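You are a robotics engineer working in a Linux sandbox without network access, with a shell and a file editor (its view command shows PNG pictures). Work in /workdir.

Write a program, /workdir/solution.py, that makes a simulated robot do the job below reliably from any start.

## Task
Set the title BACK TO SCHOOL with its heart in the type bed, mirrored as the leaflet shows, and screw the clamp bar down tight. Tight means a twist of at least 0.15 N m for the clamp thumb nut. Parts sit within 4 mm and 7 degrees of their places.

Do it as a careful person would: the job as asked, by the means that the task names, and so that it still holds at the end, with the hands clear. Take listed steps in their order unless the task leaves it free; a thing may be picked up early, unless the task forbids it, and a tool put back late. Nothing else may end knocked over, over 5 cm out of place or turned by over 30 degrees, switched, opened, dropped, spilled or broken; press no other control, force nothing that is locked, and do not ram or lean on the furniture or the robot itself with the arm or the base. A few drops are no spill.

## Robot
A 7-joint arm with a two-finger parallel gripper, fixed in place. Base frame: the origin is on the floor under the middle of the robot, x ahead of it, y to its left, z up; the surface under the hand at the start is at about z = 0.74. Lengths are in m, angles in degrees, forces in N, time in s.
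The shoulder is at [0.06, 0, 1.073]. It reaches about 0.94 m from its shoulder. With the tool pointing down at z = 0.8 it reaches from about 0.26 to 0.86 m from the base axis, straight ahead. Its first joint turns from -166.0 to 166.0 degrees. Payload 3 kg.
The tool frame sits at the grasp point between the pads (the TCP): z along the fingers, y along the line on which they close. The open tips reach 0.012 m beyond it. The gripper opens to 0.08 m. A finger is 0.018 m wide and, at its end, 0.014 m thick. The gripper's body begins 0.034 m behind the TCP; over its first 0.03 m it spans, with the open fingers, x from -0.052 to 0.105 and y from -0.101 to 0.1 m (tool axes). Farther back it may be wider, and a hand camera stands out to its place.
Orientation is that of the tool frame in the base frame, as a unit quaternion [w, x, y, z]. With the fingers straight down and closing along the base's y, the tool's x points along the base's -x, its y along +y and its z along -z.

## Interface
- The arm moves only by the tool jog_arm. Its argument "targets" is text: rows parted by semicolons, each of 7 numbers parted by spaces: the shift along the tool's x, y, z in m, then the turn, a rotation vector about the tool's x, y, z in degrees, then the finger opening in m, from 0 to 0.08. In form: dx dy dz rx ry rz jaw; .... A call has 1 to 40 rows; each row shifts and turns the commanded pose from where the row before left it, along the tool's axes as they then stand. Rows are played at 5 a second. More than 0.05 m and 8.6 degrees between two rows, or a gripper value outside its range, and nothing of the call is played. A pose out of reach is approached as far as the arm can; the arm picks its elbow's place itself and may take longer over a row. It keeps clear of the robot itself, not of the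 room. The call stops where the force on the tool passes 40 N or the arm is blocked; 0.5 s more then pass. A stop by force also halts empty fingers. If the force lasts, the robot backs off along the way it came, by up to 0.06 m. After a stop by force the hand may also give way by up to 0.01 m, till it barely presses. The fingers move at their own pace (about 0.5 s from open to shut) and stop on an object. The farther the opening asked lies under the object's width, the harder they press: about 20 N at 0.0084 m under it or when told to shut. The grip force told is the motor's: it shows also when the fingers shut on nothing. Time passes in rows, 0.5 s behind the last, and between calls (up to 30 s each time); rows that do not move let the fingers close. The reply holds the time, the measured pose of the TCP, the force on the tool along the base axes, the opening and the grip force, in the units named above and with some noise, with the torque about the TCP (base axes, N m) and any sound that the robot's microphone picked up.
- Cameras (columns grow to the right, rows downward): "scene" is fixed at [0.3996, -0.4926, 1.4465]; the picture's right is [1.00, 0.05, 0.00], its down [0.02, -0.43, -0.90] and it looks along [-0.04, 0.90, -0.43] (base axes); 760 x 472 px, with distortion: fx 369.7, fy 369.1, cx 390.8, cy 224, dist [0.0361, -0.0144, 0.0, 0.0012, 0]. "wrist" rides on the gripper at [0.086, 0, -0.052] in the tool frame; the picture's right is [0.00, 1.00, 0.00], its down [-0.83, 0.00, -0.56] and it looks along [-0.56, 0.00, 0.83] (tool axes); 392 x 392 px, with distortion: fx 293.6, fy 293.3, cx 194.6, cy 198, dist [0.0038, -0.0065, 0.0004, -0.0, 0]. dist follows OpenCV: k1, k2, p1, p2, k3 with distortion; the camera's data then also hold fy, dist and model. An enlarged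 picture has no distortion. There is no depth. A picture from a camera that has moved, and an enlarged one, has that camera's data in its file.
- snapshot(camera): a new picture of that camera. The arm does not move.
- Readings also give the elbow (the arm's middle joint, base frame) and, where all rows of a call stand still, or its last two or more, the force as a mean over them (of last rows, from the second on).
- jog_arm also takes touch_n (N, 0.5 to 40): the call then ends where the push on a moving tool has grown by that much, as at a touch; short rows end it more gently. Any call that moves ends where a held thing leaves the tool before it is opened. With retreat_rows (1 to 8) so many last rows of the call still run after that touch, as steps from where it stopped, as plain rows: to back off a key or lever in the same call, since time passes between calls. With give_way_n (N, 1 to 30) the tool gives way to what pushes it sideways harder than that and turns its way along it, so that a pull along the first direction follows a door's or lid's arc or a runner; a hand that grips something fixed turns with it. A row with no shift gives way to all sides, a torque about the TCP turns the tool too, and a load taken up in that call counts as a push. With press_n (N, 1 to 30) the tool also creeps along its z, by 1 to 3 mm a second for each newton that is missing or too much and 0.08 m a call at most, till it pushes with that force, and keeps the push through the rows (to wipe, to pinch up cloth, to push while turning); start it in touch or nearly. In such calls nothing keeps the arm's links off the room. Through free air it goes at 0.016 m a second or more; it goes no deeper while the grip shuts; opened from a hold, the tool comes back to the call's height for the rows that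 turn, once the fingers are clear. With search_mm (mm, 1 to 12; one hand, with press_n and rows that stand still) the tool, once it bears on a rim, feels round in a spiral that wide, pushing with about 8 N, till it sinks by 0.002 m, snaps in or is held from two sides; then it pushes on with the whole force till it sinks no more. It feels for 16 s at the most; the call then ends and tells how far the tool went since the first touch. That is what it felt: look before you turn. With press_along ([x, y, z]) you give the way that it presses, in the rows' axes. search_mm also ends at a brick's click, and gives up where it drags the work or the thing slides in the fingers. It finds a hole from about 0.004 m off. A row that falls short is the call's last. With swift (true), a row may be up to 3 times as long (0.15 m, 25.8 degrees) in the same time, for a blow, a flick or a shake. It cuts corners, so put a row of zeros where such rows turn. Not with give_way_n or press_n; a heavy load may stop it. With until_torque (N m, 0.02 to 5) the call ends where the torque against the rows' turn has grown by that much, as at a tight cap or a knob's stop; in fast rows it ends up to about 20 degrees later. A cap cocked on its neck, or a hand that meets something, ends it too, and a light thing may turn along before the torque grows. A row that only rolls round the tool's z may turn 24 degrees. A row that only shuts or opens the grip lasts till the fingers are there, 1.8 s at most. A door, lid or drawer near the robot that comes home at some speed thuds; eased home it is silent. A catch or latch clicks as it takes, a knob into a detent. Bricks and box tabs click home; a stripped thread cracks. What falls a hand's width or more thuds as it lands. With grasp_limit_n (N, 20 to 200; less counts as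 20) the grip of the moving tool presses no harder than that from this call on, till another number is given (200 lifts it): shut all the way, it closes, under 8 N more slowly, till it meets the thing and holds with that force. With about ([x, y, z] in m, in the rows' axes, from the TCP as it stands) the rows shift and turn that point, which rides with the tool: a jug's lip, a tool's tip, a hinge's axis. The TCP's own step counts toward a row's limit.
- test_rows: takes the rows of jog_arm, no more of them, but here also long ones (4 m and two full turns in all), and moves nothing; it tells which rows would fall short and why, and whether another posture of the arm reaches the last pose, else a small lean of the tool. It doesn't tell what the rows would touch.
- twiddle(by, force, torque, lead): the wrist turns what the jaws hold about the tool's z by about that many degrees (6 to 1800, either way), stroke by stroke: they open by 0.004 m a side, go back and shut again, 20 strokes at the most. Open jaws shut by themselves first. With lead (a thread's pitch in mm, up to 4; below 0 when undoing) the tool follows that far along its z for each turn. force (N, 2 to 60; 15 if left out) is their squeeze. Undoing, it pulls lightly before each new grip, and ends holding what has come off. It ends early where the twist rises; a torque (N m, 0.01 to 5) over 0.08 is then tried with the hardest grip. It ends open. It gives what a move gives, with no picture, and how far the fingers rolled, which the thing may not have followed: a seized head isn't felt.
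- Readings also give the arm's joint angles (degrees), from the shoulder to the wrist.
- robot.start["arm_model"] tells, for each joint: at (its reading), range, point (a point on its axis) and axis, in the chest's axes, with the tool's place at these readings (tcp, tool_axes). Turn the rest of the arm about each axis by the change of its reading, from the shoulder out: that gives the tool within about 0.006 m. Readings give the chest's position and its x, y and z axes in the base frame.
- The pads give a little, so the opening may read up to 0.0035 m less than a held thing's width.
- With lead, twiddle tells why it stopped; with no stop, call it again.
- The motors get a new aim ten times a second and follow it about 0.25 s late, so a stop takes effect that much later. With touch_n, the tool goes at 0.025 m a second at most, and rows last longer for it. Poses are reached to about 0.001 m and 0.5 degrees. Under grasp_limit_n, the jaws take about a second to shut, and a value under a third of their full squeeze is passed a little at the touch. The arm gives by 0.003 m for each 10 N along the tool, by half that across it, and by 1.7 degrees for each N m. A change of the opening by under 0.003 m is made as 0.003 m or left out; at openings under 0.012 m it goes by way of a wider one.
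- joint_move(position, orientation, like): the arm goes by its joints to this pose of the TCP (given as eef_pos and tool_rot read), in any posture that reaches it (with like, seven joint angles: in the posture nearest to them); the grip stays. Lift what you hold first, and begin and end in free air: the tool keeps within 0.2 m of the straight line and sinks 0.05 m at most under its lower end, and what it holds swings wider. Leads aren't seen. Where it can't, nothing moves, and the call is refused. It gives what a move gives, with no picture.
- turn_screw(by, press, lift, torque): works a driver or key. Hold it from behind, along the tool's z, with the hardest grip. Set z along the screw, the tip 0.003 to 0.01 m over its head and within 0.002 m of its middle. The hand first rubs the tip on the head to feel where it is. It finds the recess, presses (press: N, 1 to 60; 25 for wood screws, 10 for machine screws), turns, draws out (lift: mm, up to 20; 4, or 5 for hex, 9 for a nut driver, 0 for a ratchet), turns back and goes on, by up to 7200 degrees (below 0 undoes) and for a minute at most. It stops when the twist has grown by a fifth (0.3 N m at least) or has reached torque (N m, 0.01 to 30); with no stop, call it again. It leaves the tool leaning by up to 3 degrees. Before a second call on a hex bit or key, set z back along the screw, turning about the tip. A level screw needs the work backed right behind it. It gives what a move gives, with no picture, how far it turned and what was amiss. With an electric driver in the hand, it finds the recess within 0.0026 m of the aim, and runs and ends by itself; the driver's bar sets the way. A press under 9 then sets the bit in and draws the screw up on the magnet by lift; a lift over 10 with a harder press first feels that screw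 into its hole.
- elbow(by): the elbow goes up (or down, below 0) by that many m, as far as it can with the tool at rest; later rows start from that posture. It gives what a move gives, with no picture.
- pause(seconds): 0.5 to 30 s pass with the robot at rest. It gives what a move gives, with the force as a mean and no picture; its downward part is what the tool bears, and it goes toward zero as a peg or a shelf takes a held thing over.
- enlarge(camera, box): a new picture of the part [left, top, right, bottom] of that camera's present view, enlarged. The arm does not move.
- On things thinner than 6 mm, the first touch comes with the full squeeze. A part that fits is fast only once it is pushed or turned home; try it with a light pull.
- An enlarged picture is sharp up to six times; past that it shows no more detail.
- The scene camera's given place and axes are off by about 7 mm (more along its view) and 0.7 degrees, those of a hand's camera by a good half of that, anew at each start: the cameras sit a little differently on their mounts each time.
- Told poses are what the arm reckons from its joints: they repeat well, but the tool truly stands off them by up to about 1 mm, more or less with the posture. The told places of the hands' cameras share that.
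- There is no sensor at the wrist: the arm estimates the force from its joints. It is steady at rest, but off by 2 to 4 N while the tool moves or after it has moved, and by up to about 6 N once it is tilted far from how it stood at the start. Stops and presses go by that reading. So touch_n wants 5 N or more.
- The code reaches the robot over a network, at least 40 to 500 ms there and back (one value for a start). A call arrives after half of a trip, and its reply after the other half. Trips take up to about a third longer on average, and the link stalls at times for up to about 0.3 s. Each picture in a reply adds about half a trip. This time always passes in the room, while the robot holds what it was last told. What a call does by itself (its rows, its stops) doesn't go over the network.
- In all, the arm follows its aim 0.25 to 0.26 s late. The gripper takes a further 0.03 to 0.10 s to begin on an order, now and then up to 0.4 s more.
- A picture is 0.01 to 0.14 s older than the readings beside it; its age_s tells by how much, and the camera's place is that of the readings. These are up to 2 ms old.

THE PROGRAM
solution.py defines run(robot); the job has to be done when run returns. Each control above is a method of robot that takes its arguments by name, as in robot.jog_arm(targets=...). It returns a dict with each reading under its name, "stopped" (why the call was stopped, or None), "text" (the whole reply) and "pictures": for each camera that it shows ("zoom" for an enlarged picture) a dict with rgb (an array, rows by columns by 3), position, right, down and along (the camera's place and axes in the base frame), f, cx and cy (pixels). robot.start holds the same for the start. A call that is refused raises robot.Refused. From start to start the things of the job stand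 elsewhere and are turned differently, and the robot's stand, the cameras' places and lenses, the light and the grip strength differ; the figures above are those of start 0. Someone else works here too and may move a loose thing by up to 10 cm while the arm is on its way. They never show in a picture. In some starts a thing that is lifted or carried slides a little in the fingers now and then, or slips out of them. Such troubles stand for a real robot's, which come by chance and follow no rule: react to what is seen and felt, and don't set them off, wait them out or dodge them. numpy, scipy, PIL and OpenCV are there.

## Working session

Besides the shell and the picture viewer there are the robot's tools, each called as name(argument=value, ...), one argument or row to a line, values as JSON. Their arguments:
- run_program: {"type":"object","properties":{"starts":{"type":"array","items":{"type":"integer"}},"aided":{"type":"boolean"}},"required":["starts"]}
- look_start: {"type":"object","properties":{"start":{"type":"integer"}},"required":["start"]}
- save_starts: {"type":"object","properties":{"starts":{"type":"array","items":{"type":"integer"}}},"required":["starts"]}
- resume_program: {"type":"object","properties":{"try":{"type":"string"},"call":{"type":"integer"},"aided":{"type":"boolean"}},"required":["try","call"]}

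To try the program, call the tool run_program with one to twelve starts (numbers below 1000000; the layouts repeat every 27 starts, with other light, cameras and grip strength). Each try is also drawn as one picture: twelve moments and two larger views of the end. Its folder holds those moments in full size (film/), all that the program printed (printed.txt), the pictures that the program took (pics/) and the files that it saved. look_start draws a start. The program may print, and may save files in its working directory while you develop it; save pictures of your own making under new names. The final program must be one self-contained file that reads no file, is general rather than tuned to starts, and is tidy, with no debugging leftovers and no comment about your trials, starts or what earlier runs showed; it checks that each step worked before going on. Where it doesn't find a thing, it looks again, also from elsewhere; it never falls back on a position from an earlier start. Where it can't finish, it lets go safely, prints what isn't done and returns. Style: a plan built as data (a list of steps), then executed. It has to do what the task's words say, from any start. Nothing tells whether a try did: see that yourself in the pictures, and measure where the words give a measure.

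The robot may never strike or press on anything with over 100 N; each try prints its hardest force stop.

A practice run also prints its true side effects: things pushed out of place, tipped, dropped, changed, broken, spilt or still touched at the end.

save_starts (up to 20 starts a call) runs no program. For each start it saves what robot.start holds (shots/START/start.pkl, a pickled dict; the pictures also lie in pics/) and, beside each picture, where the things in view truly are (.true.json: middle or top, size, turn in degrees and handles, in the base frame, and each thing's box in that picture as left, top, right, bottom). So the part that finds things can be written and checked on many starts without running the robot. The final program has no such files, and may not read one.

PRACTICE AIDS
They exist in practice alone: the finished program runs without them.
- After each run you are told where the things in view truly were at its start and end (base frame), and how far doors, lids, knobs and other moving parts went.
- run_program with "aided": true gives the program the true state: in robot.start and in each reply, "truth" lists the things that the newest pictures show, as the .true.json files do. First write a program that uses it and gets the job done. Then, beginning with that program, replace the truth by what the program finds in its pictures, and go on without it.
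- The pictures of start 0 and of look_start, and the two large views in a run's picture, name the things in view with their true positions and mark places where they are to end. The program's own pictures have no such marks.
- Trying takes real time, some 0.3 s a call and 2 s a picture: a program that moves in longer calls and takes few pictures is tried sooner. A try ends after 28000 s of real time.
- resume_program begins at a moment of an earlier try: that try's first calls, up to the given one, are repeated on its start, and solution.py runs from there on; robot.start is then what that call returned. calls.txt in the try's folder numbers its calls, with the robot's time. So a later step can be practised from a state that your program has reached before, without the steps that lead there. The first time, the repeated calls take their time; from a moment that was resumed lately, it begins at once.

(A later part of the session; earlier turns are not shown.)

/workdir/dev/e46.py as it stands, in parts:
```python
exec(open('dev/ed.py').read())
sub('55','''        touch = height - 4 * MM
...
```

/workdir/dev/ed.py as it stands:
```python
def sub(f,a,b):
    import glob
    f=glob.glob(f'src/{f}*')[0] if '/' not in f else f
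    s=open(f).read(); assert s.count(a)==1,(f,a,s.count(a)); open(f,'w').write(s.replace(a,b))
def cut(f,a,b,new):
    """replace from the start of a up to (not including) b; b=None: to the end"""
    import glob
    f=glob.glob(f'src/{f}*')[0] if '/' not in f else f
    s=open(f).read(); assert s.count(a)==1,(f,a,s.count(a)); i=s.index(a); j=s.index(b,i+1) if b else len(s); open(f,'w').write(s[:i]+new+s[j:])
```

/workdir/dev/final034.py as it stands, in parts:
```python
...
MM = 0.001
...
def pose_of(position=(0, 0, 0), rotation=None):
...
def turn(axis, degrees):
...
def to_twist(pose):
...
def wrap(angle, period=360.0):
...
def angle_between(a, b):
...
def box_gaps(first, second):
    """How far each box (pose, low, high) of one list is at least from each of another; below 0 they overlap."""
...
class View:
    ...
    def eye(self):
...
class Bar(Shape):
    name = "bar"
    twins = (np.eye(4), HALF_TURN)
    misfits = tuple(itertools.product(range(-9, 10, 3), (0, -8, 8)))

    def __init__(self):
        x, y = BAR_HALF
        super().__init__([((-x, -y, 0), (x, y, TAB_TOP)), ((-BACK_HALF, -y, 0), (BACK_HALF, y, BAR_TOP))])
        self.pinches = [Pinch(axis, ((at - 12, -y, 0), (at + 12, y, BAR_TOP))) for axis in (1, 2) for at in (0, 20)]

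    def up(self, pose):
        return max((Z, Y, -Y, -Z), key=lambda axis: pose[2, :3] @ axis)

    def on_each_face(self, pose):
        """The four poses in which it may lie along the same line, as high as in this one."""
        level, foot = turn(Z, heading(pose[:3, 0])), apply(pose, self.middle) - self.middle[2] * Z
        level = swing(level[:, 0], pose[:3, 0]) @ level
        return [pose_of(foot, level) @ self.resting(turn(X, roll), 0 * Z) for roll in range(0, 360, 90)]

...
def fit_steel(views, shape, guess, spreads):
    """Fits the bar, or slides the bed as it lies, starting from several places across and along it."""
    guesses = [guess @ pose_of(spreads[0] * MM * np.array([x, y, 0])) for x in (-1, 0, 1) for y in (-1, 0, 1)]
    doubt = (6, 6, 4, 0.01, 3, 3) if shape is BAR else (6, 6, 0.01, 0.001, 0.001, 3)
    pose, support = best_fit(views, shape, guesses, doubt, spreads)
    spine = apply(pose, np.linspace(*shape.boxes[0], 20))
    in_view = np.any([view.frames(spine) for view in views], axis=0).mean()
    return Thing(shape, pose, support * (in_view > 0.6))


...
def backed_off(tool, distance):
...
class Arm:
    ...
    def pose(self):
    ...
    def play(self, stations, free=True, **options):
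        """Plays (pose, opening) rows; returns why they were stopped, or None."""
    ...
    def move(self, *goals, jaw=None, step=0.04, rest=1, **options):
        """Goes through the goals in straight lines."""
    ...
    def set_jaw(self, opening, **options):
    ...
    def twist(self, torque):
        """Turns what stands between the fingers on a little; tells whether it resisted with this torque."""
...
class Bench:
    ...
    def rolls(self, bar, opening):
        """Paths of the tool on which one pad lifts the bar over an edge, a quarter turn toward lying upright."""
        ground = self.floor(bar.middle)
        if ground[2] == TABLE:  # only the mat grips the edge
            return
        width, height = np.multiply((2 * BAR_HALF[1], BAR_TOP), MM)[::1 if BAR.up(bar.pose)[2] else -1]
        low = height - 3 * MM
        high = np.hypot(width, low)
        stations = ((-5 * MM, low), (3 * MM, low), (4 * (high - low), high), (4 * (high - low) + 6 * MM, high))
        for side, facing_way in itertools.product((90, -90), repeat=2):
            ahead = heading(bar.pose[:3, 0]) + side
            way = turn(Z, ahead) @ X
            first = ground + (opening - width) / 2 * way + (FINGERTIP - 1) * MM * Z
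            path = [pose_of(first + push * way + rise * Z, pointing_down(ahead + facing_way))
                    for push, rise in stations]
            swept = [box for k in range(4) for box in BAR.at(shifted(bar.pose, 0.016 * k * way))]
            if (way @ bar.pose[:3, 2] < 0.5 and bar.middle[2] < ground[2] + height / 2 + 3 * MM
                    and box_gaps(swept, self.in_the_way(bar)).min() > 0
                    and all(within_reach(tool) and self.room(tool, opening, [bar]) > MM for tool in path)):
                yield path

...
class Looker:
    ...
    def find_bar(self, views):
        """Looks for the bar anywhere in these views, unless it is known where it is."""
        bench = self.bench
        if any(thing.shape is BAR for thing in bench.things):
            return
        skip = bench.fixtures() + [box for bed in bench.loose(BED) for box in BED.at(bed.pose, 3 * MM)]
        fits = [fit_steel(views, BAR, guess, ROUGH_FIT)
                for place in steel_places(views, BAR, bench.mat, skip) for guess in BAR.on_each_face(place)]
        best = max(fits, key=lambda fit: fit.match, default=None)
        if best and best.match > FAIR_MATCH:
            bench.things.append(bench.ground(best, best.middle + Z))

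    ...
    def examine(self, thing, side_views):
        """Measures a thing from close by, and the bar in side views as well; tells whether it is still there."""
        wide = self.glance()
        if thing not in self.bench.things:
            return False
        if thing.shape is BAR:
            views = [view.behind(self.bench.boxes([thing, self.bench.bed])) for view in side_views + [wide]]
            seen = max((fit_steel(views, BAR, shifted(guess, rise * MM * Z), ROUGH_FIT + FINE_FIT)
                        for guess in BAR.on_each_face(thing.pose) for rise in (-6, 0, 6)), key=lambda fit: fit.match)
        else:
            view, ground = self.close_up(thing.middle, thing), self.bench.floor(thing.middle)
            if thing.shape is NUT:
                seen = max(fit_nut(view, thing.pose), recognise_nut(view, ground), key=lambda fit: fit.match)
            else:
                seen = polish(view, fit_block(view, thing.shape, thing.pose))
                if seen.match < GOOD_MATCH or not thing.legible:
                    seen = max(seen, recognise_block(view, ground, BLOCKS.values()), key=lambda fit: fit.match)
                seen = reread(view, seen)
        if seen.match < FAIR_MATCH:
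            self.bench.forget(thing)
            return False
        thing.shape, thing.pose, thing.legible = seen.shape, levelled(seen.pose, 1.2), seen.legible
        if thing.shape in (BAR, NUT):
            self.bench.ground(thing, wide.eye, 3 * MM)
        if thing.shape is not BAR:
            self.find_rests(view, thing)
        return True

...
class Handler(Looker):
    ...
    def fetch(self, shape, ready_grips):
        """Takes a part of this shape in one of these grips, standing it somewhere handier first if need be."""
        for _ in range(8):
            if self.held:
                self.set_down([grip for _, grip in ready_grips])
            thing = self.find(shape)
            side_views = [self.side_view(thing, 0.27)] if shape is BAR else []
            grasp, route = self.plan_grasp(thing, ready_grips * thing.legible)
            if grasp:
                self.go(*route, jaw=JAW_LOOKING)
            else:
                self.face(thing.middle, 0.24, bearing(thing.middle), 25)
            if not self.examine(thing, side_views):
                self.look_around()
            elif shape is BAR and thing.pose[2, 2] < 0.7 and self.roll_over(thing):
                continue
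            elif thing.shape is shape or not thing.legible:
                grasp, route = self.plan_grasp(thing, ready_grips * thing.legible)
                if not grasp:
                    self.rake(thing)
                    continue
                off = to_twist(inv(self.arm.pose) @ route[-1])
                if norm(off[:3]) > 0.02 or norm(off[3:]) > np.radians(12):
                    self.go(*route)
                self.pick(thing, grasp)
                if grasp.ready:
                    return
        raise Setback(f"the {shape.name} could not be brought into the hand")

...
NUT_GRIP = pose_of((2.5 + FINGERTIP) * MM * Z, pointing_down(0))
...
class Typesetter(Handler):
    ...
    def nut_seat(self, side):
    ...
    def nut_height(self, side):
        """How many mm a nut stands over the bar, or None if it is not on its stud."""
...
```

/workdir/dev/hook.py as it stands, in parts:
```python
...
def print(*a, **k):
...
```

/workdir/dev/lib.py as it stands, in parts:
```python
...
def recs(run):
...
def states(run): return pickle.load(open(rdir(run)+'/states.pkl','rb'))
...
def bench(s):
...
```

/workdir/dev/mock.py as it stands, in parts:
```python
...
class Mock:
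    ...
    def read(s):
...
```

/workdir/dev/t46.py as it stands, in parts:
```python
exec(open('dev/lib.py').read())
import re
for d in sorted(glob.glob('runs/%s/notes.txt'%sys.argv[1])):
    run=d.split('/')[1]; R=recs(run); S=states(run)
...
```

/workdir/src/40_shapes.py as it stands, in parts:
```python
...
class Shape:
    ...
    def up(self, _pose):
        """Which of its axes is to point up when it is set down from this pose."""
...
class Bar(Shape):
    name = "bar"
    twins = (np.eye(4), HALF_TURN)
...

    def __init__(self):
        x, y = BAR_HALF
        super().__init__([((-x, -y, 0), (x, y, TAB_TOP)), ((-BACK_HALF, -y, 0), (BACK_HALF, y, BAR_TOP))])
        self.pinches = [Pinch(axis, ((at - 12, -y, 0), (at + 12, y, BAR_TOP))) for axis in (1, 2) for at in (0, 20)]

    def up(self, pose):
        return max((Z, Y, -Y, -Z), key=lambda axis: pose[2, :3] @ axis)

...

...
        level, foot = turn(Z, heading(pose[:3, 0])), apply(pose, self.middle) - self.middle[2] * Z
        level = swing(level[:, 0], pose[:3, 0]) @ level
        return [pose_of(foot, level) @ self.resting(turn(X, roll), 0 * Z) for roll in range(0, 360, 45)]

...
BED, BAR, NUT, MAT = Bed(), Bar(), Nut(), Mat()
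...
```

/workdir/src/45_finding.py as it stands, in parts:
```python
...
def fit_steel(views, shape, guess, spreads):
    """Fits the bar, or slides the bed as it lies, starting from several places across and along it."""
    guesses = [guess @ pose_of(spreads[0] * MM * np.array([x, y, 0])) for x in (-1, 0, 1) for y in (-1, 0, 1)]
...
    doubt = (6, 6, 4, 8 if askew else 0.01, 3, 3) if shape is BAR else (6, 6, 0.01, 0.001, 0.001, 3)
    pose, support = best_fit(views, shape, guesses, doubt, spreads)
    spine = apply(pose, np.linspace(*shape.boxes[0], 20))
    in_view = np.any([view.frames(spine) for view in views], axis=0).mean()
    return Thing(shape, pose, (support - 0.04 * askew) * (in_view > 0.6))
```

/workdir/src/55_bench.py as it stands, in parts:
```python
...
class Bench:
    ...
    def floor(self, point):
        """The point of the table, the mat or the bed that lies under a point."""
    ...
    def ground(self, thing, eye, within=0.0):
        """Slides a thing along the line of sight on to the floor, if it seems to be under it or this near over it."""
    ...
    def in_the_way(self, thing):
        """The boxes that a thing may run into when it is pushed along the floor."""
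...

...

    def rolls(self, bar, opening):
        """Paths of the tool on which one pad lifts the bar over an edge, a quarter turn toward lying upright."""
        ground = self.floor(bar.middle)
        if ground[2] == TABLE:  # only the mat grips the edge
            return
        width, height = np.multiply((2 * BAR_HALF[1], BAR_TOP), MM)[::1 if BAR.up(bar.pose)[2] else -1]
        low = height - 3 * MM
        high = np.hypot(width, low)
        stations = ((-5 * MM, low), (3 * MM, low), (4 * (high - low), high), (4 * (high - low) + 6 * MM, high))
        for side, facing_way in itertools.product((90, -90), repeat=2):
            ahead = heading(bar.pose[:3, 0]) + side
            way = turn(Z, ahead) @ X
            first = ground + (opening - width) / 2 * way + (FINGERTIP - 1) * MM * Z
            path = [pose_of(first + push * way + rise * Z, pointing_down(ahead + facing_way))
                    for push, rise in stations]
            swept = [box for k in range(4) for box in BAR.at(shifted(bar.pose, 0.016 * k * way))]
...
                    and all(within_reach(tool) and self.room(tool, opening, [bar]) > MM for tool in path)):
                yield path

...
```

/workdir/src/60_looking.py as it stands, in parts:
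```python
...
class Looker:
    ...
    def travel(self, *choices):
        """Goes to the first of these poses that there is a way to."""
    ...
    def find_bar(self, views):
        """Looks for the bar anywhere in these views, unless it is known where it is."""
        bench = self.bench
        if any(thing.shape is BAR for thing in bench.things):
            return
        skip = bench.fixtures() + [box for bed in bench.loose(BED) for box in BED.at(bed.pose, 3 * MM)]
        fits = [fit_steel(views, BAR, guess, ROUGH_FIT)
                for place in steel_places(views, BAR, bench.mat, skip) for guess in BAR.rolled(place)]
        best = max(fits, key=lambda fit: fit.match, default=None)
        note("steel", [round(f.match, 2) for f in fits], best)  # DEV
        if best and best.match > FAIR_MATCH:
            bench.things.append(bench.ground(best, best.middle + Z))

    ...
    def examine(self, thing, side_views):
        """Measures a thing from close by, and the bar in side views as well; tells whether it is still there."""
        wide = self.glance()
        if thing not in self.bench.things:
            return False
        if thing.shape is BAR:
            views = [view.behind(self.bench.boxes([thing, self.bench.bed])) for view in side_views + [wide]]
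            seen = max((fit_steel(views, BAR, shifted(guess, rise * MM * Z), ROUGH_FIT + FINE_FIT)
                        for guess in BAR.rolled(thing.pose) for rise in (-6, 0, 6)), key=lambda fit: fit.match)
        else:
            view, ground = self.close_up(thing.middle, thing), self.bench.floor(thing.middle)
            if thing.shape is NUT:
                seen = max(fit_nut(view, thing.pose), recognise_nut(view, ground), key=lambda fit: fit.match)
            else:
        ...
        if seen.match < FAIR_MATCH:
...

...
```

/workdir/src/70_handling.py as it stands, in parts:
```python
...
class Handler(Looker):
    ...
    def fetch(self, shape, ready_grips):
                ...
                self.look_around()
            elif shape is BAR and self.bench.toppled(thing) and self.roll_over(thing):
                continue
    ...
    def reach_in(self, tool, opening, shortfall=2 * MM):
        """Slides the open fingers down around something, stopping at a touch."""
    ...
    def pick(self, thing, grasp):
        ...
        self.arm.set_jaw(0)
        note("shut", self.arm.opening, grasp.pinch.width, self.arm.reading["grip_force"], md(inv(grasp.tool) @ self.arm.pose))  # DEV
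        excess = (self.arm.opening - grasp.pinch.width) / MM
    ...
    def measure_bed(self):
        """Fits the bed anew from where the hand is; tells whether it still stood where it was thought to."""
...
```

```bash
cd /workdir && python3 - <<'E'
exec(open('dev/ed.py').read())
sub('40','''    misfits = tuple(itertools.product(range(-9, 10, 3), (0, -8, 8)))''','''    misfits = tuple(itertools.product((-6, -3, 3, 6, *range(-45, 46, 9)), (0, -8, 8)))''')
sub('40','''    def on_each_face(self, pose):
        """The four poses in which it may lie along the same line, as high as in this one."""''','''    def askew(self, pose):
        """Whether it leans on something rather than lying on one of its faces."""
        return angle_between(pose[:3, :3] @ self.up(pose), Z) > 15

    def rolled(self, pose):
        """The poses in which it may lie along the same line, on a face or an edge, as high as in this one."""''')
sub('40','for roll in range(0, 360, 90)]','for roll in range(0, 360, 45)]')
sub('45','''    doubt = (6, 6, 4, 0.01, 3, 3) if shape is BAR else''','''    askew = shape is BAR and BAR.askew(guess)
    doubt = (6, 6, 4, 8 if askew else 0.01, 3, 3) if shape is BAR else''')
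sub('45','support * (in_view > 0.6))','(support - 0.04 * askew) * (in_view > 0.6))')
sub('60','BAR.on_each_face(place)','BAR.rolled(place)')
sub('60','BAR.on_each_face(thing.pose)','BAR.rolled(thing.pose)')
sub('55','''    def rolls(self, bar, opening):''','''    def toppled(self, bar):
        """Whether the bar lies on its side or back with nothing under it."""
        half_height = abs(BAR.up(bar.pose) @ np.ptp(BAR.corners, axis=0)) / 2
        return (bar.pose[2, 2] < 0.7 and not BAR.askew(bar.pose)
                and bar.middle[2] < self.floor(bar.middle)[2] + half_height + 3 * MM)

    def rolls(self, bar, opening):''')
sub('55','''            if (way @ bar.pose[:3, 2] < 0.5 and bar.middle[2] < ground[2] + height / 2 + 3 * MM
                    and box_gaps(swept, self.in_the_way(bar)).min() > 0
''','''            if (way @ bar.pose[:3, 2] < 0.5 and box_gaps(swept, self.in_the_way(bar)).min() > 0
''')
sub('70','shape is BAR and thing.pose[2, 2] < 0.7 and self.roll_over','shape is BAR and self.bench.toppled(thing) and self.roll_over')
E
sed -i 's/on_each_face/rolled/' dev/t46.py
cat > dev/x_torque.py <<'E'
_u=_unpack
def _unpack(job,s):
    _u(job,s); a=job.arm; side=-1
    job.set.setdefault(('nut',side),None)
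    def yaws(): return [t['yaw'] for t in a.reading.get('truth',[]) if ('nut' in t['name'] and norm(np.array(t['centre'])-a.pose[:3,3])<.08) or 'bed' in t['name']]
    bed,grip=job.bench.bed,job.nut_seat(side)@NUT_GRIP
    job.travel(backed_off(bed.pose@grip,.055)); job.measure_bed(); h=job.nut_height(side); job.robot.snapshot(camera='wrist')
    middle=bed.pose@grip; middle[:2,3]=job.set['nut',side].pose[:2,3]
    job.reach_in(middle,.032)
    c=pose_of(7.5*MM*Z)
    V={'base':np.eye(4),'deep':pose_of(1.5*MM*Z),'up3':pose_of(-3*MM*Z),'up5':pose_of(-5.5*MM*Z),
       'roll3':c@pose_of(rotation=turn(X,3))@inv(c),'roll7':pose_of(-MM*Z)@c@pose_of(rotation=turn(X,7))@inv(c),
       'y1.5':pose_of(1.5*MM*Y),'base2':np.eye(4)}
    for name,T in V.items():
        out=[]
        for tq in (.14,.16,.18,.2,.23,.26):
            res=[]
            for yaw in (-15,-8):
                a.move(middle@pose_of(rotation=turn(Z,yaw))@T,jaw=.032,free=False,rest=2)
                ok=a.twist(tq); res.append(int(a.reading['fingers rolled']) if ok else None)
            out.append((tq,*res))
            if res==[None,None]: break
        print(name,*out,yaws())
    # own strokes with until_torque: open, shut, and pressing on top
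    def sweep(m,jaw,tq,**o):
        st=[(m@pose_of(rotation=turn(Z,k)),jaw) for k in range(-30,31,4)]
        r=a.play(st,free=False,until_torque=tq,**o)
        return int(np.degrees(to_twist(inv(m)@a.pose)[5]))+30 if r else None
    for name,jaw in (('open',.032),('shut',0)):
        out=[]
        for tq in (.05,.1,.14,.16,.18,.2,.23):
            a.move(middle@pose_of(rotation=turn(Z,-30)),jaw=.032,free=False,rest=2); a.set_jaw(jaw)
            out.append((tq,sweep(middle,jaw,tq))); a.set_jaw(.032)
        print(name,*out,yaws())
    top=backed_off(middle,.0085)
    for jaw in (.014,.018):
        out=[]
        for tq in (.1,.14,.17,.2,.23,.26):
            s0=top@pose_of(rotation=turn(Z,-30))
            a.move(backed_off(a.aim,.012),free=False); a.move(backed_off(s0,.004),free=False); a.set_jaw(jaw)
            a.move(backed_off(s0,-.008),step=.0015,free=False,rest=3); f=a.reading['ft_force'][2]
            out.append((tq,sweep(backed_off(top,-.008),jaw,tq),f,a.opening))
        print('top',jaw,*out,yaws())
    a.move(backed_off(a.aim,.04))
E
python3 build.py resume=035_start258:24 extra=dev/x_torque.py; (timeout 3000 python3 dev/t46.py '02[67]*' > dev/t46.out 2>&1 &)
```

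```text
runs/035_start258 call 652
2209 lines
```

resume_program(
  try="035_start258",
  call=652,
  aided=true,
)

```text
start 258: the program ran to its end; ended at 2649 s after 271 calls; force stops 0; side effects: none; picture: runs/036_start258/film.png
truly, at the start (base frame, m): steel type bed middle [0.499, 0.414, 0.759], turned 46.0 degrees; letter b type block middle [0.61, 0.646, 0.758], turned 106.0 degrees; letter a type block middle [0.714, 0.284, 0.758], turned -173.0 degrees; letter c type block middle [0.507, 0.596, 0.758], turned 15.0 degrees; letter k type block middle [0.431, 0.601, 0.758], turned -117.0 degrees; heart type block middle [0.591, 0.254, 0.752], turned 93.0 degrees; letter t type block middle [0.534, 0.278, 0.752], turned -35.0 degrees; letter o type block middle [0.4, 0.568, 0.758], turned 114.0 degrees; letter s type block middle [0.736, 0.479, 0.758], turned 121.0 degrees; letter c type block middle [0.371, 0.497, 0.752], turned 170.0 degrees; letter h type block middle [0.75, 0.412, 0.758], turned -80.0 degrees; letter o type block middle [0.436, 0.525, 0.758], turned -87.0 degrees; letter o type block middle [0.882, 0.263, 0.752], turned 15.0 degrees; letter l type block middle [0.402, 0.71, 0.758], turned -51.0 degrees; black clamp bar middle [0.58, 0.58, 0.759], turned -45.0 degrees; clamp thumb nut middle [0.429, 0.668, 0.751], turned 29.0 degrees
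truly, at the end (base frame, m): steel type bed middle [0.501, 0.412, 0.759], turned 43.0 degrees; letter b type block middle [0.528, 0.467, 0.768], turned 43.0 degrees; letter a type block middle [0.515, 0.454, 0.768], turned 43.0 degrees; letter c type block middle [0.536, 0.417, 0.767], turned 43.0 degrees; letter k type block middle [0.487, 0.429, 0.766], turned 43.0 degrees; heart type block middle [0.473, 0.414, 0.766], turned 43.0 degrees; letter t type block middle [0.458, 0.4, 0.765], turned 43.0 degrees; letter o type block middle [0.508, 0.39, 0.766], turned 43.0 degrees; letter s type block middle [0.548, 0.428, 0.768], turned 43.0 degrees; letter c type block middle [0.501, 0.441, 0.767], turned 43.0 degrees; letter h type block middle [0.522, 0.404, 0.767], turned 43.0 degrees; letter o type block middle [0.444, 0.387, 0.765], turned -137.0 degrees; letter o type block middle [0.494, 0.377, 0.765], turned 43.0 degrees; letter l type block middle [0.481, 0.364, 0.765], turned 44.0 degrees; black clamp bar middle [0.5, 0.411, 0.767], turned 43.0 degrees; clamp thumb nut middle [0.423, 0.339, 0.767], turned -24.0 degrees
base (0.14, 1, 22) (0.16, 1, 22) (0.18, None, 22) (0.2, None, None) [44.0, -15.0]
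deep (0.14, 2, 1) (0.16, 2, None) (0.18, 2, None) (0.2, 2, None) (0.23, None, 28) (0.26, None, 21) [44.0, -18.0]
up3 (0.14, 2, None) (0.16, 2, None) (0.18, None, None) [44.0, -18.0]
up5 (0.14, 2, 0) (0.16, 2, None) (0.18, None, None) [44.0, -19.0]
roll3 (0.14, 2, None) (0.16, 2, 0) (0.18, 2, None) (0.2, None, None) [44.0, -20.0]
roll7 (0.14, 2, 1) (0.16, 2, None) (0.18, 2, 2) (0.2, None, None) [44.0, -20.0]
y1.5 (0.14, 2, 1) (0.16, 2, None) (0.18, 2, None) (0.2, None, None) [43.0, -21.0]
base2 (0.14, 2, 1) (0.16, 2, 1) (0.18, 2, None) (0.2, 2, None) (0.23, None, None) [44.0, -21.0]
open (0.05, 10) (0.1, 30) (0.14, None) (0.16, None) (0.18, None) (0.2, None) (0.23, None) [44.0, -21.0]
shut (0.05, 2) (0.1, 6) (0.14, 3) (0.16, 22) (0.18, 39) (0.2, 22) (0.23, None) [44.0, -21.0]
top 0.014 (0.1, 5, 25.1, 0.014) (0.14, 1, 27.6, 0.014) (0.17, 5, 24.6, 0.014) (0.2, 23, 25.8, 0.014) (0.23, 5, 24.8, 0.014) (0.26, 10, 24.8, 0.014) [43.0, -23.0]
top 0.018 (0.1, None, 26.6, 0.0179) (0.14, 3, 27.7, 0.0183) (0.17, None, 26.8, 0.0211) (0.2, None, 22.6, 0.0179) (0.23, None, 24.3, 0.0175) (0.26, None, 22.8, 0.0175) [43.0, -24.0]
The title is set and clamped.
```

```bash
cd /workdir && cat > dev/t53.py <<'E'
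exec(open('dev/lib.py').read())
rows=[]
for d in sorted(sum((glob.glob('runs/%s/notes.txt'%a) for a in sys.argv[1:]),[])):
    run=d.split('/')[1]; S=states(run)
    if 24 not in S or 20 not in S: continue
    R=recs(run); by=None
    for a,b in ((20,22),(22,24)):
        seq=[]; F=0; eng=None
        for k in range(S[a]['call'],S[b]['call']+1):
            n,kw,r=R[k]
            for t in r.get('truth',[]):
                if 'bed' in t['name']: by=t['yaw']
            if 'eef_pos' not in r: continue
            t=[t for t in r.get('truth',[]) if 'nut' in t['name'] and norm(np.subtract(t['centre'],r['eef_pos']))<.03]
            if 'press_n' in kw: F=r['grip_force']; eng=len(seq)
            if t: seq.append((wrap(t[0]['yaw']-by),n))
        if eng and eng>=2 and len(seq)>eng+5:
            y0=seq[eng-2][0]; tail=[int(wrap(y0-y)) for y,n in seq[eng:]]
            u=[k for k,_ in itertools.groupby(tail)]
            rows.append((F,run,int(run[9:])%27,int(y0),int(wrap(y0-seq[eng-1][0])),u[-5:]))
for r in sorted(rows): print(*r)
E
python3 dev/t53.py '02[3-7]*' '035*'; cat dev/t46.out | cut -c1-200
```

```text
19.6 035_start258 15 -45 -3 [12, 13, 14, 13, 14]
20.5 026_start176 14 -12 -3 [113, 5, 11, 12, 14]
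23.0 035_start223 7 58 -3 [-59, -156, 109, 8, 10]
23.1 026_start173 11 -66 -3 [111, 8, 9, 12, 14]
23.2 027_start197 8 54 -4 [115, 9, 10, 11, 12]
23.6 026_start167 5 55 -3 [10, 11, 12, 13, 14]
23.8 025_start147 12 -16 -3 [-60, -160, 98, 1, 8]
24.6 035_start231 15 -45 -3 [115, 2, 11, 12, 13]
26.1 026_start186 24 78 -3 [-151, 111, 5, 11, 12]
28.8 027_start190 1 110 -4 [-150, 113, 6, 11, 12]
29.5 027_start212 23 30 -3 [-54, -149, 115, 13, 15]
29.8 025_start160 25 108 -4 [-141, 125, 9, 13, 14]
29.9 027_start209 20 -13 -3 [111, 4, 12, 13, 14]
30.3 027_start196 7 73 -3 [-57, -151, 113, 2, 13]
32.5 027_start198 9 0 -3 [-146, 120, 14, 16, 18]
32.6 026_start180 18 72 -3 [-151, 114, 8, 15, 16]
33.5 025_start156 21 -108 -3 [-152, 111, 2, 15, 14]
35.5 027_start206 17 -67 -4 [-153, 111, 9, 14, 15]
35.8 026_start172 10 -14 -3 [-55, -149, 116, 5, 16]
35.8 027_start191 2 -49 -3 [17, 16, 17, 16, 17]
36.1 026_start166 4 -163 -3 [8, 18, 19, 18, 19]
37.4 027_start205 16 -61 -3 [-50, -146, 119, 14, 17]
39.1 027_start194 5 57 -3 [-168, 97, 2, 20, 21]
39.8 027_start189 0 154 -3 [-148, 116, 16, 18, 19]
39.9 026_start175 13 -158 -3 [-148, 118, 9, 20, 21]
40.4 026_start178 16 -60 -3 [-49, -145, 120, 15, 21]
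42.2 026_start165 3 35 -2 [-147, 118, 18, 20, 21]
43.4 026_start181 19 -11 -3 [-144, 122, 12, 20, 21]
43.7 026_start177 15 -45 -3 [-141, 126, 22, 23, 24]
026_start165 374 (0, 0.752) ['0.80 z751.7', '0.76 z751.6', '0.47 z748.8', '0.63 z742.4', '0.64 z742.4', '0.63 z742.5', '0.49 z751.8', '0.76 z751.7'] 34s
026_start166 366 (0, 0.759) ['0.83 z759.3', '0.79 z759.3', '0.50 z759.2', '0.64 z749.5', '0.66 z750.2', '0.67 z749.9', '0.49 z750.1', '0.79 z759.3'] 34s
026_start167 433 (0, 0.759) ['0.81 z758.8', '0.77 z758.9', '0.47 z758.0', '0.72 z749.5', '0.70 z749.4', '0.71 z749.5', '0.53 z759.0', '0.77 z758.9'] 33s
026_start172 426 (0, 0.759) ['0.82 z759.8', '0.78 z759.8', '0.48 z759.0', '0.65 z750.3', '0.69 z750.6', '0.64 z750.7', '0.52 z759.6', '0.77 z759.8'] 33s
026_start173 414 (0, 0.752) ['0.76 z750.9', '0.73 z750.4', '0.56 z752.7', '0.55 z751.9', '0.60 z752.1', '0.58 z741.5', '0.58 z754.8', '0.72 z750.5'] 32s
026_start173 429 (0, 0.752) ['0.80 z751.7', '0.77 z751.5', '0.53 z750.5', '0.59 z751.2', '0.64 z751.3', '0.64 z741.7', '0.61 z749.9', '0.77 z751.5'] 31s
026_start173 447 (0, 0.752) ['0.81 z750.7', '0.77 z750.6', '0.56 z750.8', '0.64 z742.2', '0.68 z741.2', '0.67 z741.8', '0.56 z751.1', '0.77 z750.6'] 33s
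026_start175 382 (0, 0.759) ['0.78 z758.5', '0.74 z758.5', '0.51 z750.4', '0.64 z749.1', '0.67 z749.3', '0.64 z749.1', '0.50 z758.9', '0.74 z758.6'] 32s
026_start176 381 (0, 0.752) ['0.81 z752.2', '0.77 z752.2', '0.52 z753.9', '0.68 z743.3', '0.66 z749.2', '0.62 z749.3', '0.55 z753.3', '0.77 z752.1'] 32s
026_start176 398 (0, 0.752) ['0.84 z752.2', '0.80 z752.2', '0.55 z752.0', '0.68 z743.0', '0.68 z742.7', '0.68 z742.8', '0.53 z747.9', '0.80 z752.2'] 32s
026_start177 413 (0, 0.759) ['0.77 z760.9', '0.73 z760.8', '0.49 z756.4', '0.67 z751.6', '0.70 z751.7', '0.67 z751.3', '0.53 z759.7', '0.73 z760.9'] 33s
026_start178 424 (0, 0.759) ['0.80 z759.1', '0.75 z759.0', '0.53 z759.0', '0.68 z749.9', '0.73 z749.7', '0.67 z749.8', '0.49 z752.3', '0.75 z759.0'] 32s
026_start180 380 (0, 0.752) ['0.78 z750.7', '0.74 z750.8', '0.53 z752.4', '0.61 z742.9', '0.56 z749.7', '0.52 z749.6', '0.52 z751.1', '0.74 z750.7'] 35s
026_start180 397 (0, 0.752) ['0.80 z750.7', '0.76 z750.8', '0.50 z750.4', '0.65 z742.0', '0.63 z741.4', '0.65 z741.9', '0.49 z749.9', '0.76 z750.7'] 34s
026_start181 403 (0, 0.752) ['0.80 z752.7', '0.76 z752.7', '0.50 z753.6', '0.55 z749.0', '0.62 z743.4', '0.62 z743.5', '0.50 z751.8', '0.76 z752.7'] 31s
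026_start186 451 (0, 0.752) ['0.78 z752.1', '0.74 z752.1', '0.64 z753.8', '0.60 z754.1', '0.60 z742.8', '0.58 z753.1', '0.52 z752.6', '0.74 z752.1'] 31s
026_start186 468 (0, 0.746) ['0.76 z746.4', '0.72 z746.4', '0.48 z745.7', '0.63 z737.1', '0.65 z737.1', '0.66 z737.3', '0.50 z748.4', '0.72 z746.4'] 32s
027_start189 414 (0, 0.752) ['0.80 z752.1', '0.76 z752.0', '0.51 z751.3', '0.61 z749.8', '0.55 z752.6', '0.57 z750.4', '0.57 z751.8', '0.76 z752.0'] 32s
027_start189 429 (0, 0.752) ['0.79 z753.0', '0.75 z752.7', '0.54 z753.9', '0.53 z753.2', '0.62 z751.1', '0.60 z743.8', '0.51 z751.9', '0.75 z752.9'] 30s
027_start189 447 (0, 0.746) ['0.73 z746.7', '0.68 z746.7', '0.44 z749.0', '0.57 z747.7', '0.62 z737.5', '0.64 z738.1', '0.49 z748.7', '0.69 z746.7'] 31s
027_start190 431 (0, 0.759) ['0.77 z758.5', '0.73 z758.6', '0.50 z748.3', '0.66 z755.1', '0.70 z755.0', '0.66 z749.5', '0.50 z757.1', '0.73 z758.5'] 30s
027_start191 412 (0, 0.759) ['0.81 z760.1', '0.77 z760.1', '0.48 z759.8', '0.69 z750.8', '0.70 z750.5', '0.69 z750.8', '0.51 z760.6', '0.77 z760.1'] 30s
027_start194 453 (0, 0.759) ['0.80 z760.2', '0.76 z760.2', '0.50 z755.7', '0.69 z750.9', '0.72 z750.6', '0.69 z750.9', '0.52 z760.6', '0.76 z760.2'] 30s
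027_start194 483 (0, 0.746) ['0.78 z747.4', '0.74 z747.4', '0.45 z748.4', '0.62 z737.7', '0.66 z737.7', '0.63 z737.7', '0.52 z739.0', '0.74 z747.4'] 32s
027_start194 513 (0, 0.746) ['0.78 z747.5', '0.74 z747.5', '0.46 z748.4', '0.63 z738.1', '0.63 z737.7', '0.60 z738.4', '0.52 z739.4', '0.74 z747.5'] 31s
027_start195 408 (0, 0.759) ['0.79 z759.0', '0.74 z759.0', '0.52 z759.5', '0.65 z749.6', '0.68 z755.5', '0.64 z755.6', '0.50 z750.0', '0.74 z758.9'] 31s
027_start195 424 (180, 0.752) ['0.62 z760.8', '0.58 z760.9', '0.53 z762.3', '0.75 z751.6', '0.79 z751.7', '0.57 z751.7', '0.46 z761.5', '0.61 z760.4'] 31s
027_start195 436 (180, 0.752) ['0.64 z760.9', '0.60 z760.9', '0.49 z752.8', '0.77 z751.6', '0.80 z751.8', '0.53 z757.3', '0.50 z752.2', '0.61 z760.4'] 29s
027_start196 417 (0, 0.759) ['0.79 z759.7', '0.75 z759.7', '0.49 z759.7', '0.63 z750.8', '0.67 z750.4', '0.62 z757.0', '0.49 z754.9', '0.75 z759.7'] 29s
027_start197 388 (0, 0.759) ['0.82 z759.4', '0.78 z759.4', '0.52 z761.3', '0.68 z750.3', '0.70 z750.0', '0.68 z750.2', '0.50 z754.8', '0.79 z759.3'] 30s
027_start198 401 (0, 0.752) ['0.75 z751.8', '0.70 z751.6', '0.46 z753.0', '0.51 z756.5', '0.60 z749.0', '0.64 z743.8', '0.50 z754.4', '0.70 z751.6'] 30s
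027_start198 418 (0, 0.746) ['0.75 z745.3', '0.71 z745.3', '0.45 z747.3', '0.67 z736.1', '0.67 z735.8', '0.65 z736.0', '0.43 z744.0', '0.71 z745.3'] 29s
027_start205 438 (0, 0.759) ['0.82 z759.2', '0.78 z759.2', '0.48 z753.8', '0.68 z749.6', '0.70 z750.0', '0.65 z749.5', '0.50 z759.4', '0.78 z759.2'] 30s
027_start206 405 (2, 0.756) ['0.75 z756.7', '0.72 z756.7', '0.46 z755.1', '0.58 z753.6', '0.62 z747.1', '0.59 z747.7', '0.47 z759.1', '0.72 z756.7'] 28s
027_start209 418 (0, 0.759) ['0.83 z760.5', '0.78 z760.5', '0.50 z759.8', '0.71 z751.4', '0.74 z750.9', '0.71 z751.4', '0.52 z760.4', '0.79 z760.5'] 27s
027_start212 425 (0, 0.752) ['0.83 z752.5', '0.79 z752.5', '0.53 z751.5', '0.64 z742.5', '0.65 z749.5', '0.64 z742.7', '0.53 z752.5', '0.79 z752.5'] 28s
```

```bash
cd /workdir
cat > dev/x_torque2.py <<'E'
_u=_unpack
def _unpack(job,s):
    _u(job,s); a=job.arm; side=-1; last={}
    def ang():
        for t in a.reading.get('truth',[]):
            if 'bed' in t['name']: last['bed']=t['yaw']
            if 'nut' in t['name'] and norm(np.array(t['centre'])-a.pose[:3,3])<.08: last['nut']=t['yaw']
        return int(wrap(-45-(last['nut']-last['bed'])))
    bed,grip=job.bench.bed,job.nut_seat(side)@NUT_GRIP
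    def find():
        job.travel(backed_off(bed.pose@grip,.055)); job.measure_bed(); h=job.nut_height(side); job.robot.snapshot(camera='wrist')
        m=bed.pose@grip; m[:2,3]=job.set['nut',side].pose[:2,3]; job.reach_in(m,.032); return m
    middle=find(); a.set_jaw(0); F=a.reading['grip_force']; a.set_jaw(.032); print('F',F,'angle',ang())
    at=lambda m,k: m@pose_of(rotation=turn(Z,k))
    roll=lambda m: np.degrees(to_twist(inv(m)@a.pose)[5])
    def sweep(m,jaw,k0,k1,step,**o):
        return a.play([(at(m,k),jaw) for k in np.linspace(k0,k1,int(abs(k1-k0)/step)+1)],free=False,**o)
    def stroke(m,k0=-33,k1=33,step=22,**o):
        a.move(at(m,k0),jaw=.032,free=False,rest=2); a.set_jaw(0); r=sweep(m,0,k0,k1,step,**o); e=roll(m)-k0; a.set_jaw(.032); return int(e) if r else None
    def top(jaw,depth,k0=-33,k1=33,step=8):
        t=backed_off(middle,.0085); a.move(backed_off(a.aim,.014),free=False); a.move(at(backed_off(t,.004),k0),free=False); a.set_jaw(jaw)
        a.move(at(backed_off(t,-depth),k0),step=.002,free=False,rest=3); f=a.reading['ft_force'][2]
        sweep(backed_off(t,-depth),jaw,k0,k1,step); a.move(backed_off(a.aim,depth+.004),free=False); a.set_jaw(.032); a.move(at(backed_off(t,.004),0),free=False); return f
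    if F>35:
        out=[]
        for tq in (.26,.3,.34,.38,.42,.46)*2: out.append((tq,stroke(middle,-30,30,4,until_torque=tq)))
        print('slip',*out,ang())
        for rep in range(4):
            out=[]
            for tq in (.06,.1,.15,.2,.25):
                for _ in range(4):
                    a.move(at(middle,25),jaw=.032,free=False,rest=2); a.set_jaw(0); k=25-(ang()+14); sweep(middle,0,25,k,8)
                    if ang()<-8: break
                    a.set_jaw(.032)
                sweep(middle,0,k,k+6,2); a0=ang(); r0=roll(middle)
                r=sweep(middle,0,k+6,k+6+39,1,until_torque=tq); out.append((tq,a0,ang() if r else 'none%d'%ang(),round(roll(middle)-r0,1))); a.set_jaw(.032)
            print('angle',*out)
    else:
        M={'base':lambda:stroke(middle),'slow':lambda:stroke(middle,step=3),'deep1.5':lambda:stroke(backed_off(middle,-.0015)),
           'top14/8':lambda:top(.014,.008),'top14/11':lambda:top(.014,.011),'top10/11':lambda:top(.010,.011),'top16/11':lambda:top(.016,.011),
           'twiddle':lambda:(a.move(at(middle,-15),jaw=.032,free=False),a.twist(.4))[1],'short':lambda:stroke(middle,-5,6,11)}
        for name,f in M.items():
            for n in range(6):
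                if ang()<-3: break
                stroke(middle,20,-15) if n<2 else top(.014,.011,20,-15)
            out=[ang()]
            for _ in range(7): r=f(); out.append(ang())
            print(name,'loosened in',n,out,r); a.set_jaw(.032); a.move(backed_off(a.aim,.03)); middle=find()
    a.move(backed_off(a.aim,.04))
E
python3 build.py resume=026_start177:24 skip=24 extra=dev/x_torque2.py
```

```text
runs/026_start177 call 570
2214 lines
```

resume_program(
  try="026_start177",
  call=570,
  aided=true,
)

```text
start 177: the program ran to its end; ended at 1489 s after 267 calls; force stops 0; side effects: none; picture: runs/037_start177/film.png
truly, at the start (base frame, m): steel type bed middle [0.499, 0.414, 0.759], turned 46.0 degrees; letter b type block middle [0.61, 0.646, 0.758], turned 106.0 degrees; letter a type block middle [0.714, 0.284, 0.758], turned -173.0 degrees; letter c type block middle [0.507, 0.596, 0.758], turned 15.0 degrees; letter k type block middle [0.431, 0.601, 0.758], turned -116.0 degrees; heart type block middle [0.591, 0.254, 0.752], turned 93.0 degrees; letter t type block middle [0.534, 0.278, 0.752], turned -35.0 degrees; letter o type block middle [0.4, 0.568, 0.758], turned 114.0 degrees; letter s type block middle [0.736, 0.479, 0.758], turned 121.0 degrees; letter c type block middle [0.371, 0.497, 0.752], turned 170.0 degrees; letter h type block middle [0.75, 0.412, 0.758], turned -80.0 degrees; letter o type block middle [0.436, 0.525, 0.758], turned -87.0 degrees; letter o type block middle [0.882, 0.263, 0.752], turned 15.0 degrees; letter l type block middle [0.402, 0.71, 0.758], turned -51.0 degrees; black clamp bar middle [0.58, 0.58, 0.759], turned -45.0 degrees; clamp thumb nut middle [0.429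, 0.668, 0.751], turned 29.0 degrees
truly, at the end (base frame, m): steel type bed middle [0.498, 0.413, 0.759], turned 44.0 degrees; letter b type block middle [0.525, 0.469, 0.768], turned 44.0 degrees; letter a type block middle [0.512, 0.456, 0.768], turned 44.0 degrees; letter c type block middle [0.534, 0.419, 0.767], turned 44.0 degrees; letter k type block middle [0.485, 0.43, 0.767], turned 44.0 degrees; heart type block middle [0.471, 0.415, 0.766], turned 44.0 degrees; letter t type block middle [0.456, 0.401, 0.765], turned 44.0 degrees; letter o type block middle [0.506, 0.392, 0.766], turned 44.0 degrees; letter s type block middle [0.546, 0.43, 0.768], turned 44.0 degrees; letter c type block middle [0.499, 0.443, 0.767], turned 44.0 degrees; letter h type block middle [0.52, 0.406, 0.767], turned 44.0 degrees; letter o type block middle [0.442, 0.388, 0.765], turned -135.0 degrees; letter o type block middle [0.493, 0.379, 0.766], turned 44.0 degrees; letter l type block middle [0.48, 0.366, 0.765], turned 45.0 degrees; black clamp bar middle [0.497, 0.412, 0.767], turned 44.0 degrees; clamp thumb nut middle [0.422, 0.339, 0.767], turned 0.0 degrees
F 44.2 angle 24
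slip (0.26, 0) (0.3, 28) (0.34, 1) (0.38, None) (0.42, None) (0.46, None) (0.26, 5) (0.3, 1) (0.34, 3) (0.38, 2) (0.42, 33) (0.46, None) 29
angle (0.06, 27, 26, np.float64(0.9)) (0.1, 25, 25, np.float64(0.5)) (0.15, -7, 11, np.float64(18.0)) (0.2, -9, 10, np.float64(23.3)) (0.25, -8, 9, np.float64(21.8))
angle (0.06, -8, -7, np.float64(1.0)) (0.1, -8, 6, np.float64(14.4)) (0.15, -8, -5, np.float64(2.9)) (0.2, -8, 5, np.float64(13.7)) (0.25, -8, 6, np.float64(24.8))
angle (0.06, -8, -4, np.float64(4.3)) (0.1, -8, -1, np.float64(7.7)) (0.15, -8, -6, np.float64(2.3)) (0.2, -8, 3, np.float64(10.6)) (0.25, -8, 6, np.float64(21.5))
angle (0.06, -8, -8, np.float64(0.4)) (0.1, -8, -7, np.float64(0.8)) (0.15, -7, 3, np.float64(10.4)) (0.2, -8, 4, np.float64(20.0)) (0.25, -8, -1, np.float64(7.1))
The title is set and clamped.
```

```bash
cd /workdir && python3 build.py resume=035_start258:24 skip=24 extra=dev/x_torque2.py
```

```text
runs/035_start258 call 652
2214 lines
```

resume_program(
  try="035_start258",
  call=652,
  aided=true,
)

```text
start 258: the program crashed; ended at 1543 s after 13 calls; force stops 0; side effects: type nut0 is still touched; picture: runs/038_start258/film.png
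truly, at the start (base frame, m): steel type bed middle [0.499, 0.414, 0.759], turned 46.0 degrees; letter b type block middle [0.61, 0.646, 0.758], turned 106.0 degrees; letter a type block middle [0.714, 0.284, 0.758], turned -173.0 degrees; letter c type block middle [0.507, 0.596, 0.758], turned 15.0 degrees; letter k type block middle [0.431, 0.601, 0.758], turned -117.0 degrees; heart type block middle [0.591, 0.254, 0.752], turned 93.0 degrees; letter t type block middle [0.534, 0.278, 0.752], turned -35.0 degrees; letter o type block middle [0.4, 0.568, 0.758], turned 114.0 degrees; letter s type block middle [0.736, 0.479, 0.758], turned 121.0 degrees; letter c type block middle [0.371, 0.497, 0.752], turned 170.0 degrees; letter h type block middle [0.75, 0.412, 0.758], turned -80.0 degrees; letter o type block middle [0.436, 0.525, 0.758], turned -87.0 degrees; letter o type block middle [0.882, 0.263, 0.752], turned 15.0 degrees; letter l type block middle [0.402, 0.71, 0.758], turned -51.0 degrees; black clamp bar middle [0.58, 0.58, 0.759], turned -45.0 degrees; clamp thumb nut middle [0.429, 0.668, 0.751], turned 29.0 degrees
truly, at the end (base frame, m): steel type bed middle [0.499, 0.413, 0.759], turned 44.0 degrees; letter b type block middle [0.526, 0.47, 0.768], turned 44.0 degrees; letter a type block middle [0.513, 0.457, 0.768], turned 44.0 degrees; letter c type block middle [0.535, 0.42, 0.767], turned 44.0 degrees; letter t type block middle [0.458, 0.402, 0.765], turned 44.0 degrees; letter o type block middle [0.508, 0.393, 0.766], turned 44.0 degrees; letter s type block middle [0.547, 0.431, 0.768], turned 44.0 degrees; letter h type block middle [0.522, 0.407, 0.767], turned 44.0 degrees; letter o type block middle [0.444, 0.387, 0.765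], turned -135.0 degrees; letter o type block middle [0.494, 0.38, 0.766], turned 44.0 degrees; letter l type block middle [0.481, 0.366, 0.765], turned 45.0 degrees; black clamp bar middle [0.499, 0.412, 0.767], turned 44.0 degrees; clamp thumb nut middle [0.423, 0.339, 0.767], turned -14.0 degrees; clamp thumb nut middle [0.575, 0.487, 0.774], turned -7.0 degrees; teal project board middle [0.573, 0.573, 0.746], turned -45.0 degrees
F 20.0 angle 14
Traceback (most recent call last):
  File "solution.py", line 2106, in run
    if dev_step(job, number, step): continue  # DEV
       ~~~~~~~~^^^^^^^^^^^^^^^^^^^
  File "solution.py", line 2160, in dev_step
    if number == RESUME[0]: _unpack(job, pickle.loads(RESUME[1]))
                            ~~~~~~~^^^^^^^^^^^^^^^^^^^^^^^^^^^^^^
  File "solution.py", line 2210, in _unpack
    stroke(middle,20,-15) if n<2 else top(.014,.011,20,-15)
    ~~~~~~^^^^^^^^^^^^^^^
  File "solution.py", line 2184, in stroke
    a.move(at(m,k0),jaw=.032,free=False,rest=2); a.set_jaw(0); r=sweep(m,0,k0,k1,step,**o); e=roll(m)-k0; a.set_jaw(.032); return int(e) if r else None
                                                                 ~~~~~^^^^^^^^^^^^^^^^^^^^
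  File "solution.py", line 2182, in sweep
    return a.play([(at(m,k),jaw) for k in np.linspace(k0,k1,int(abs(k1-k0)/step)+1)],free=False,**o)
           ~~~~~~^^^^^^^^^^^^^^^^^^^^^^^^^^^^^^^^^^^^^^^^^^^^^^^^^^^^^^^^^^^^^^^^^^^^^^^^^^^^^^^^^^^
  File "solution.py", line 937, in play
    self.reading = self.robot.jog_arm(targets=self._text(part), **options)
                   ~~~~~~~~~~~~~~~~~~^^^^^^^^^^^^^^^^^^^^^^^^^^^^^^^^^^^^^
  File "solution.py", line 2135, in call
    r = getattr(s._r, k)(**kw)
Refused: row 2 steps farther than a row can; nothing moved
```

```bash
cd /workdir && sed -i 's|int(abs(k1-k0)/step)+1)|int(np.ceil(abs(k1-k0)/step))+1)|' dev/x_torque2.py && python3 build.py resume=035_start258:24 skip=24 extra=dev/x_torque2.py
```

```text
runs/035_start258 call 652
2214 lines
```

resume_program(
  try="035_start258",
  call=652,
  aided=true,
)

```text
start 258: the program ran to its end; ended at 2889 s after 752 calls; force stops 5, the hardest at 46 N; side effects: none; picture: runs/039_start258/film.png
truly, at the start (base frame, m): steel type bed middle [0.499, 0.414, 0.759], turned 46.0 degrees; letter b type block middle [0.61, 0.646, 0.758], turned 106.0 degrees; letter a type block middle [0.714, 0.284, 0.758], turned -173.0 degrees; letter c type block middle [0.507, 0.596, 0.758], turned 15.0 degrees; letter k type block middle [0.431, 0.601, 0.758], turned -117.0 degrees; heart type block middle [0.591, 0.254, 0.752], turned 93.0 degrees; letter t type block middle [0.534, 0.278, 0.752], turned -35.0 degrees; letter o type block middle [0.4, 0.568, 0.758], turned 114.0 degrees; letter s type block middle [0.736, 0.479, 0.758], turned 121.0 degrees; letter c type block middle [0.371, 0.497, 0.752], turned 170.0 degrees; letter h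 type block middle [0.75, 0.412, 0.758], turned -80.0 degrees; letter o type block middle [0.436, 0.525, 0.758], turned -87.0 degrees; letter o type block middle [0.882, 0.263, 0.752], turned 15.0 degrees; letter l type block middle [0.402, 0.71, 0.758], turned -51.0 degrees; black clamp bar middle [0.58, 0.58, 0.759], turned -45.0 degrees; clamp thumb nut middle [0.429, 0.668, 0.751], turned 29.0 degrees
truly, at the end (base frame, m): steel type bed middle [0.505, 0.415, 0.759], turned 42.0 degrees; letter b type block middle [0.535, 0.471, 0.769], turned 42.0 degrees; letter a type block middle [0.521, 0.458, 0.768], turned 42.0 degrees; letter c type block middle [0.541, 0.42, 0.767], turned 42.0 degrees; letter k type block middle [0.493, 0.433, 0.767], turned 42.0 degrees; heart type block middle [0.478, 0.419, 0.766], turned 42.0 degrees; letter t type block middle [0.463, 0.406, 0.765], turned 42.0 degrees; letter o type block middle [0.513, 0.394, 0.766], turned 42.0 degrees; letter s type block middle [0.553, 0.431, 0.768], turned 42.0 degrees; letter c type block middle [0.507, 0.446, 0.767], turned 42.0 degrees; letter h type block middle [0.527, 0.407, 0.767], turned 42.0 degrees; letter o type block middle [0.449, 0.393, 0.765], turned -138.0 degrees; letter o type block middle [0.499, 0.381, 0.766], turned 42.0 degrees; letter l type block middle [0.485, 0.369, 0.765], turned 42.0 degrees; black clamp bar middle [0.506, 0.416, 0.767], turned 42.0 degrees; clamp thumb nut middle [0.426, 0.344, 0.767], turned -133.0 degrees
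F 20.0 angle 14
base loosened in 4 [-35, 7, 7, 7, 7, 7, 7, 8] None
slow loosened in 1 [-15, 5, 5, 6, 6, 7, 7, 7] None
deep1.5 loosened in 5 [132, 131, 132, 132, 132, 131, 131, 131] None
top14/8 loosened in 5 [131, 131, 131, 131, 131, 131, 131, 131] 26.3
top14/11 loosened in 5 [131, 131, 131, 131, 131, 131, 131, 131] 36.5
top10/11 loosened in 5 [130, 130, 130, 130, 130, 130, 130, 130] 35.4
top16/11 loosened in 5 [130, 130, 130, 131, 131, 131, 131, 131] 33.9
twiddle loosened in 5 [130, 129, 130, 130, 130, 130, 130, 130] False
short loosened in 5 [130, 130, 130, 130, 130, 130, 130, 130] None
The title is set and clamped.
```

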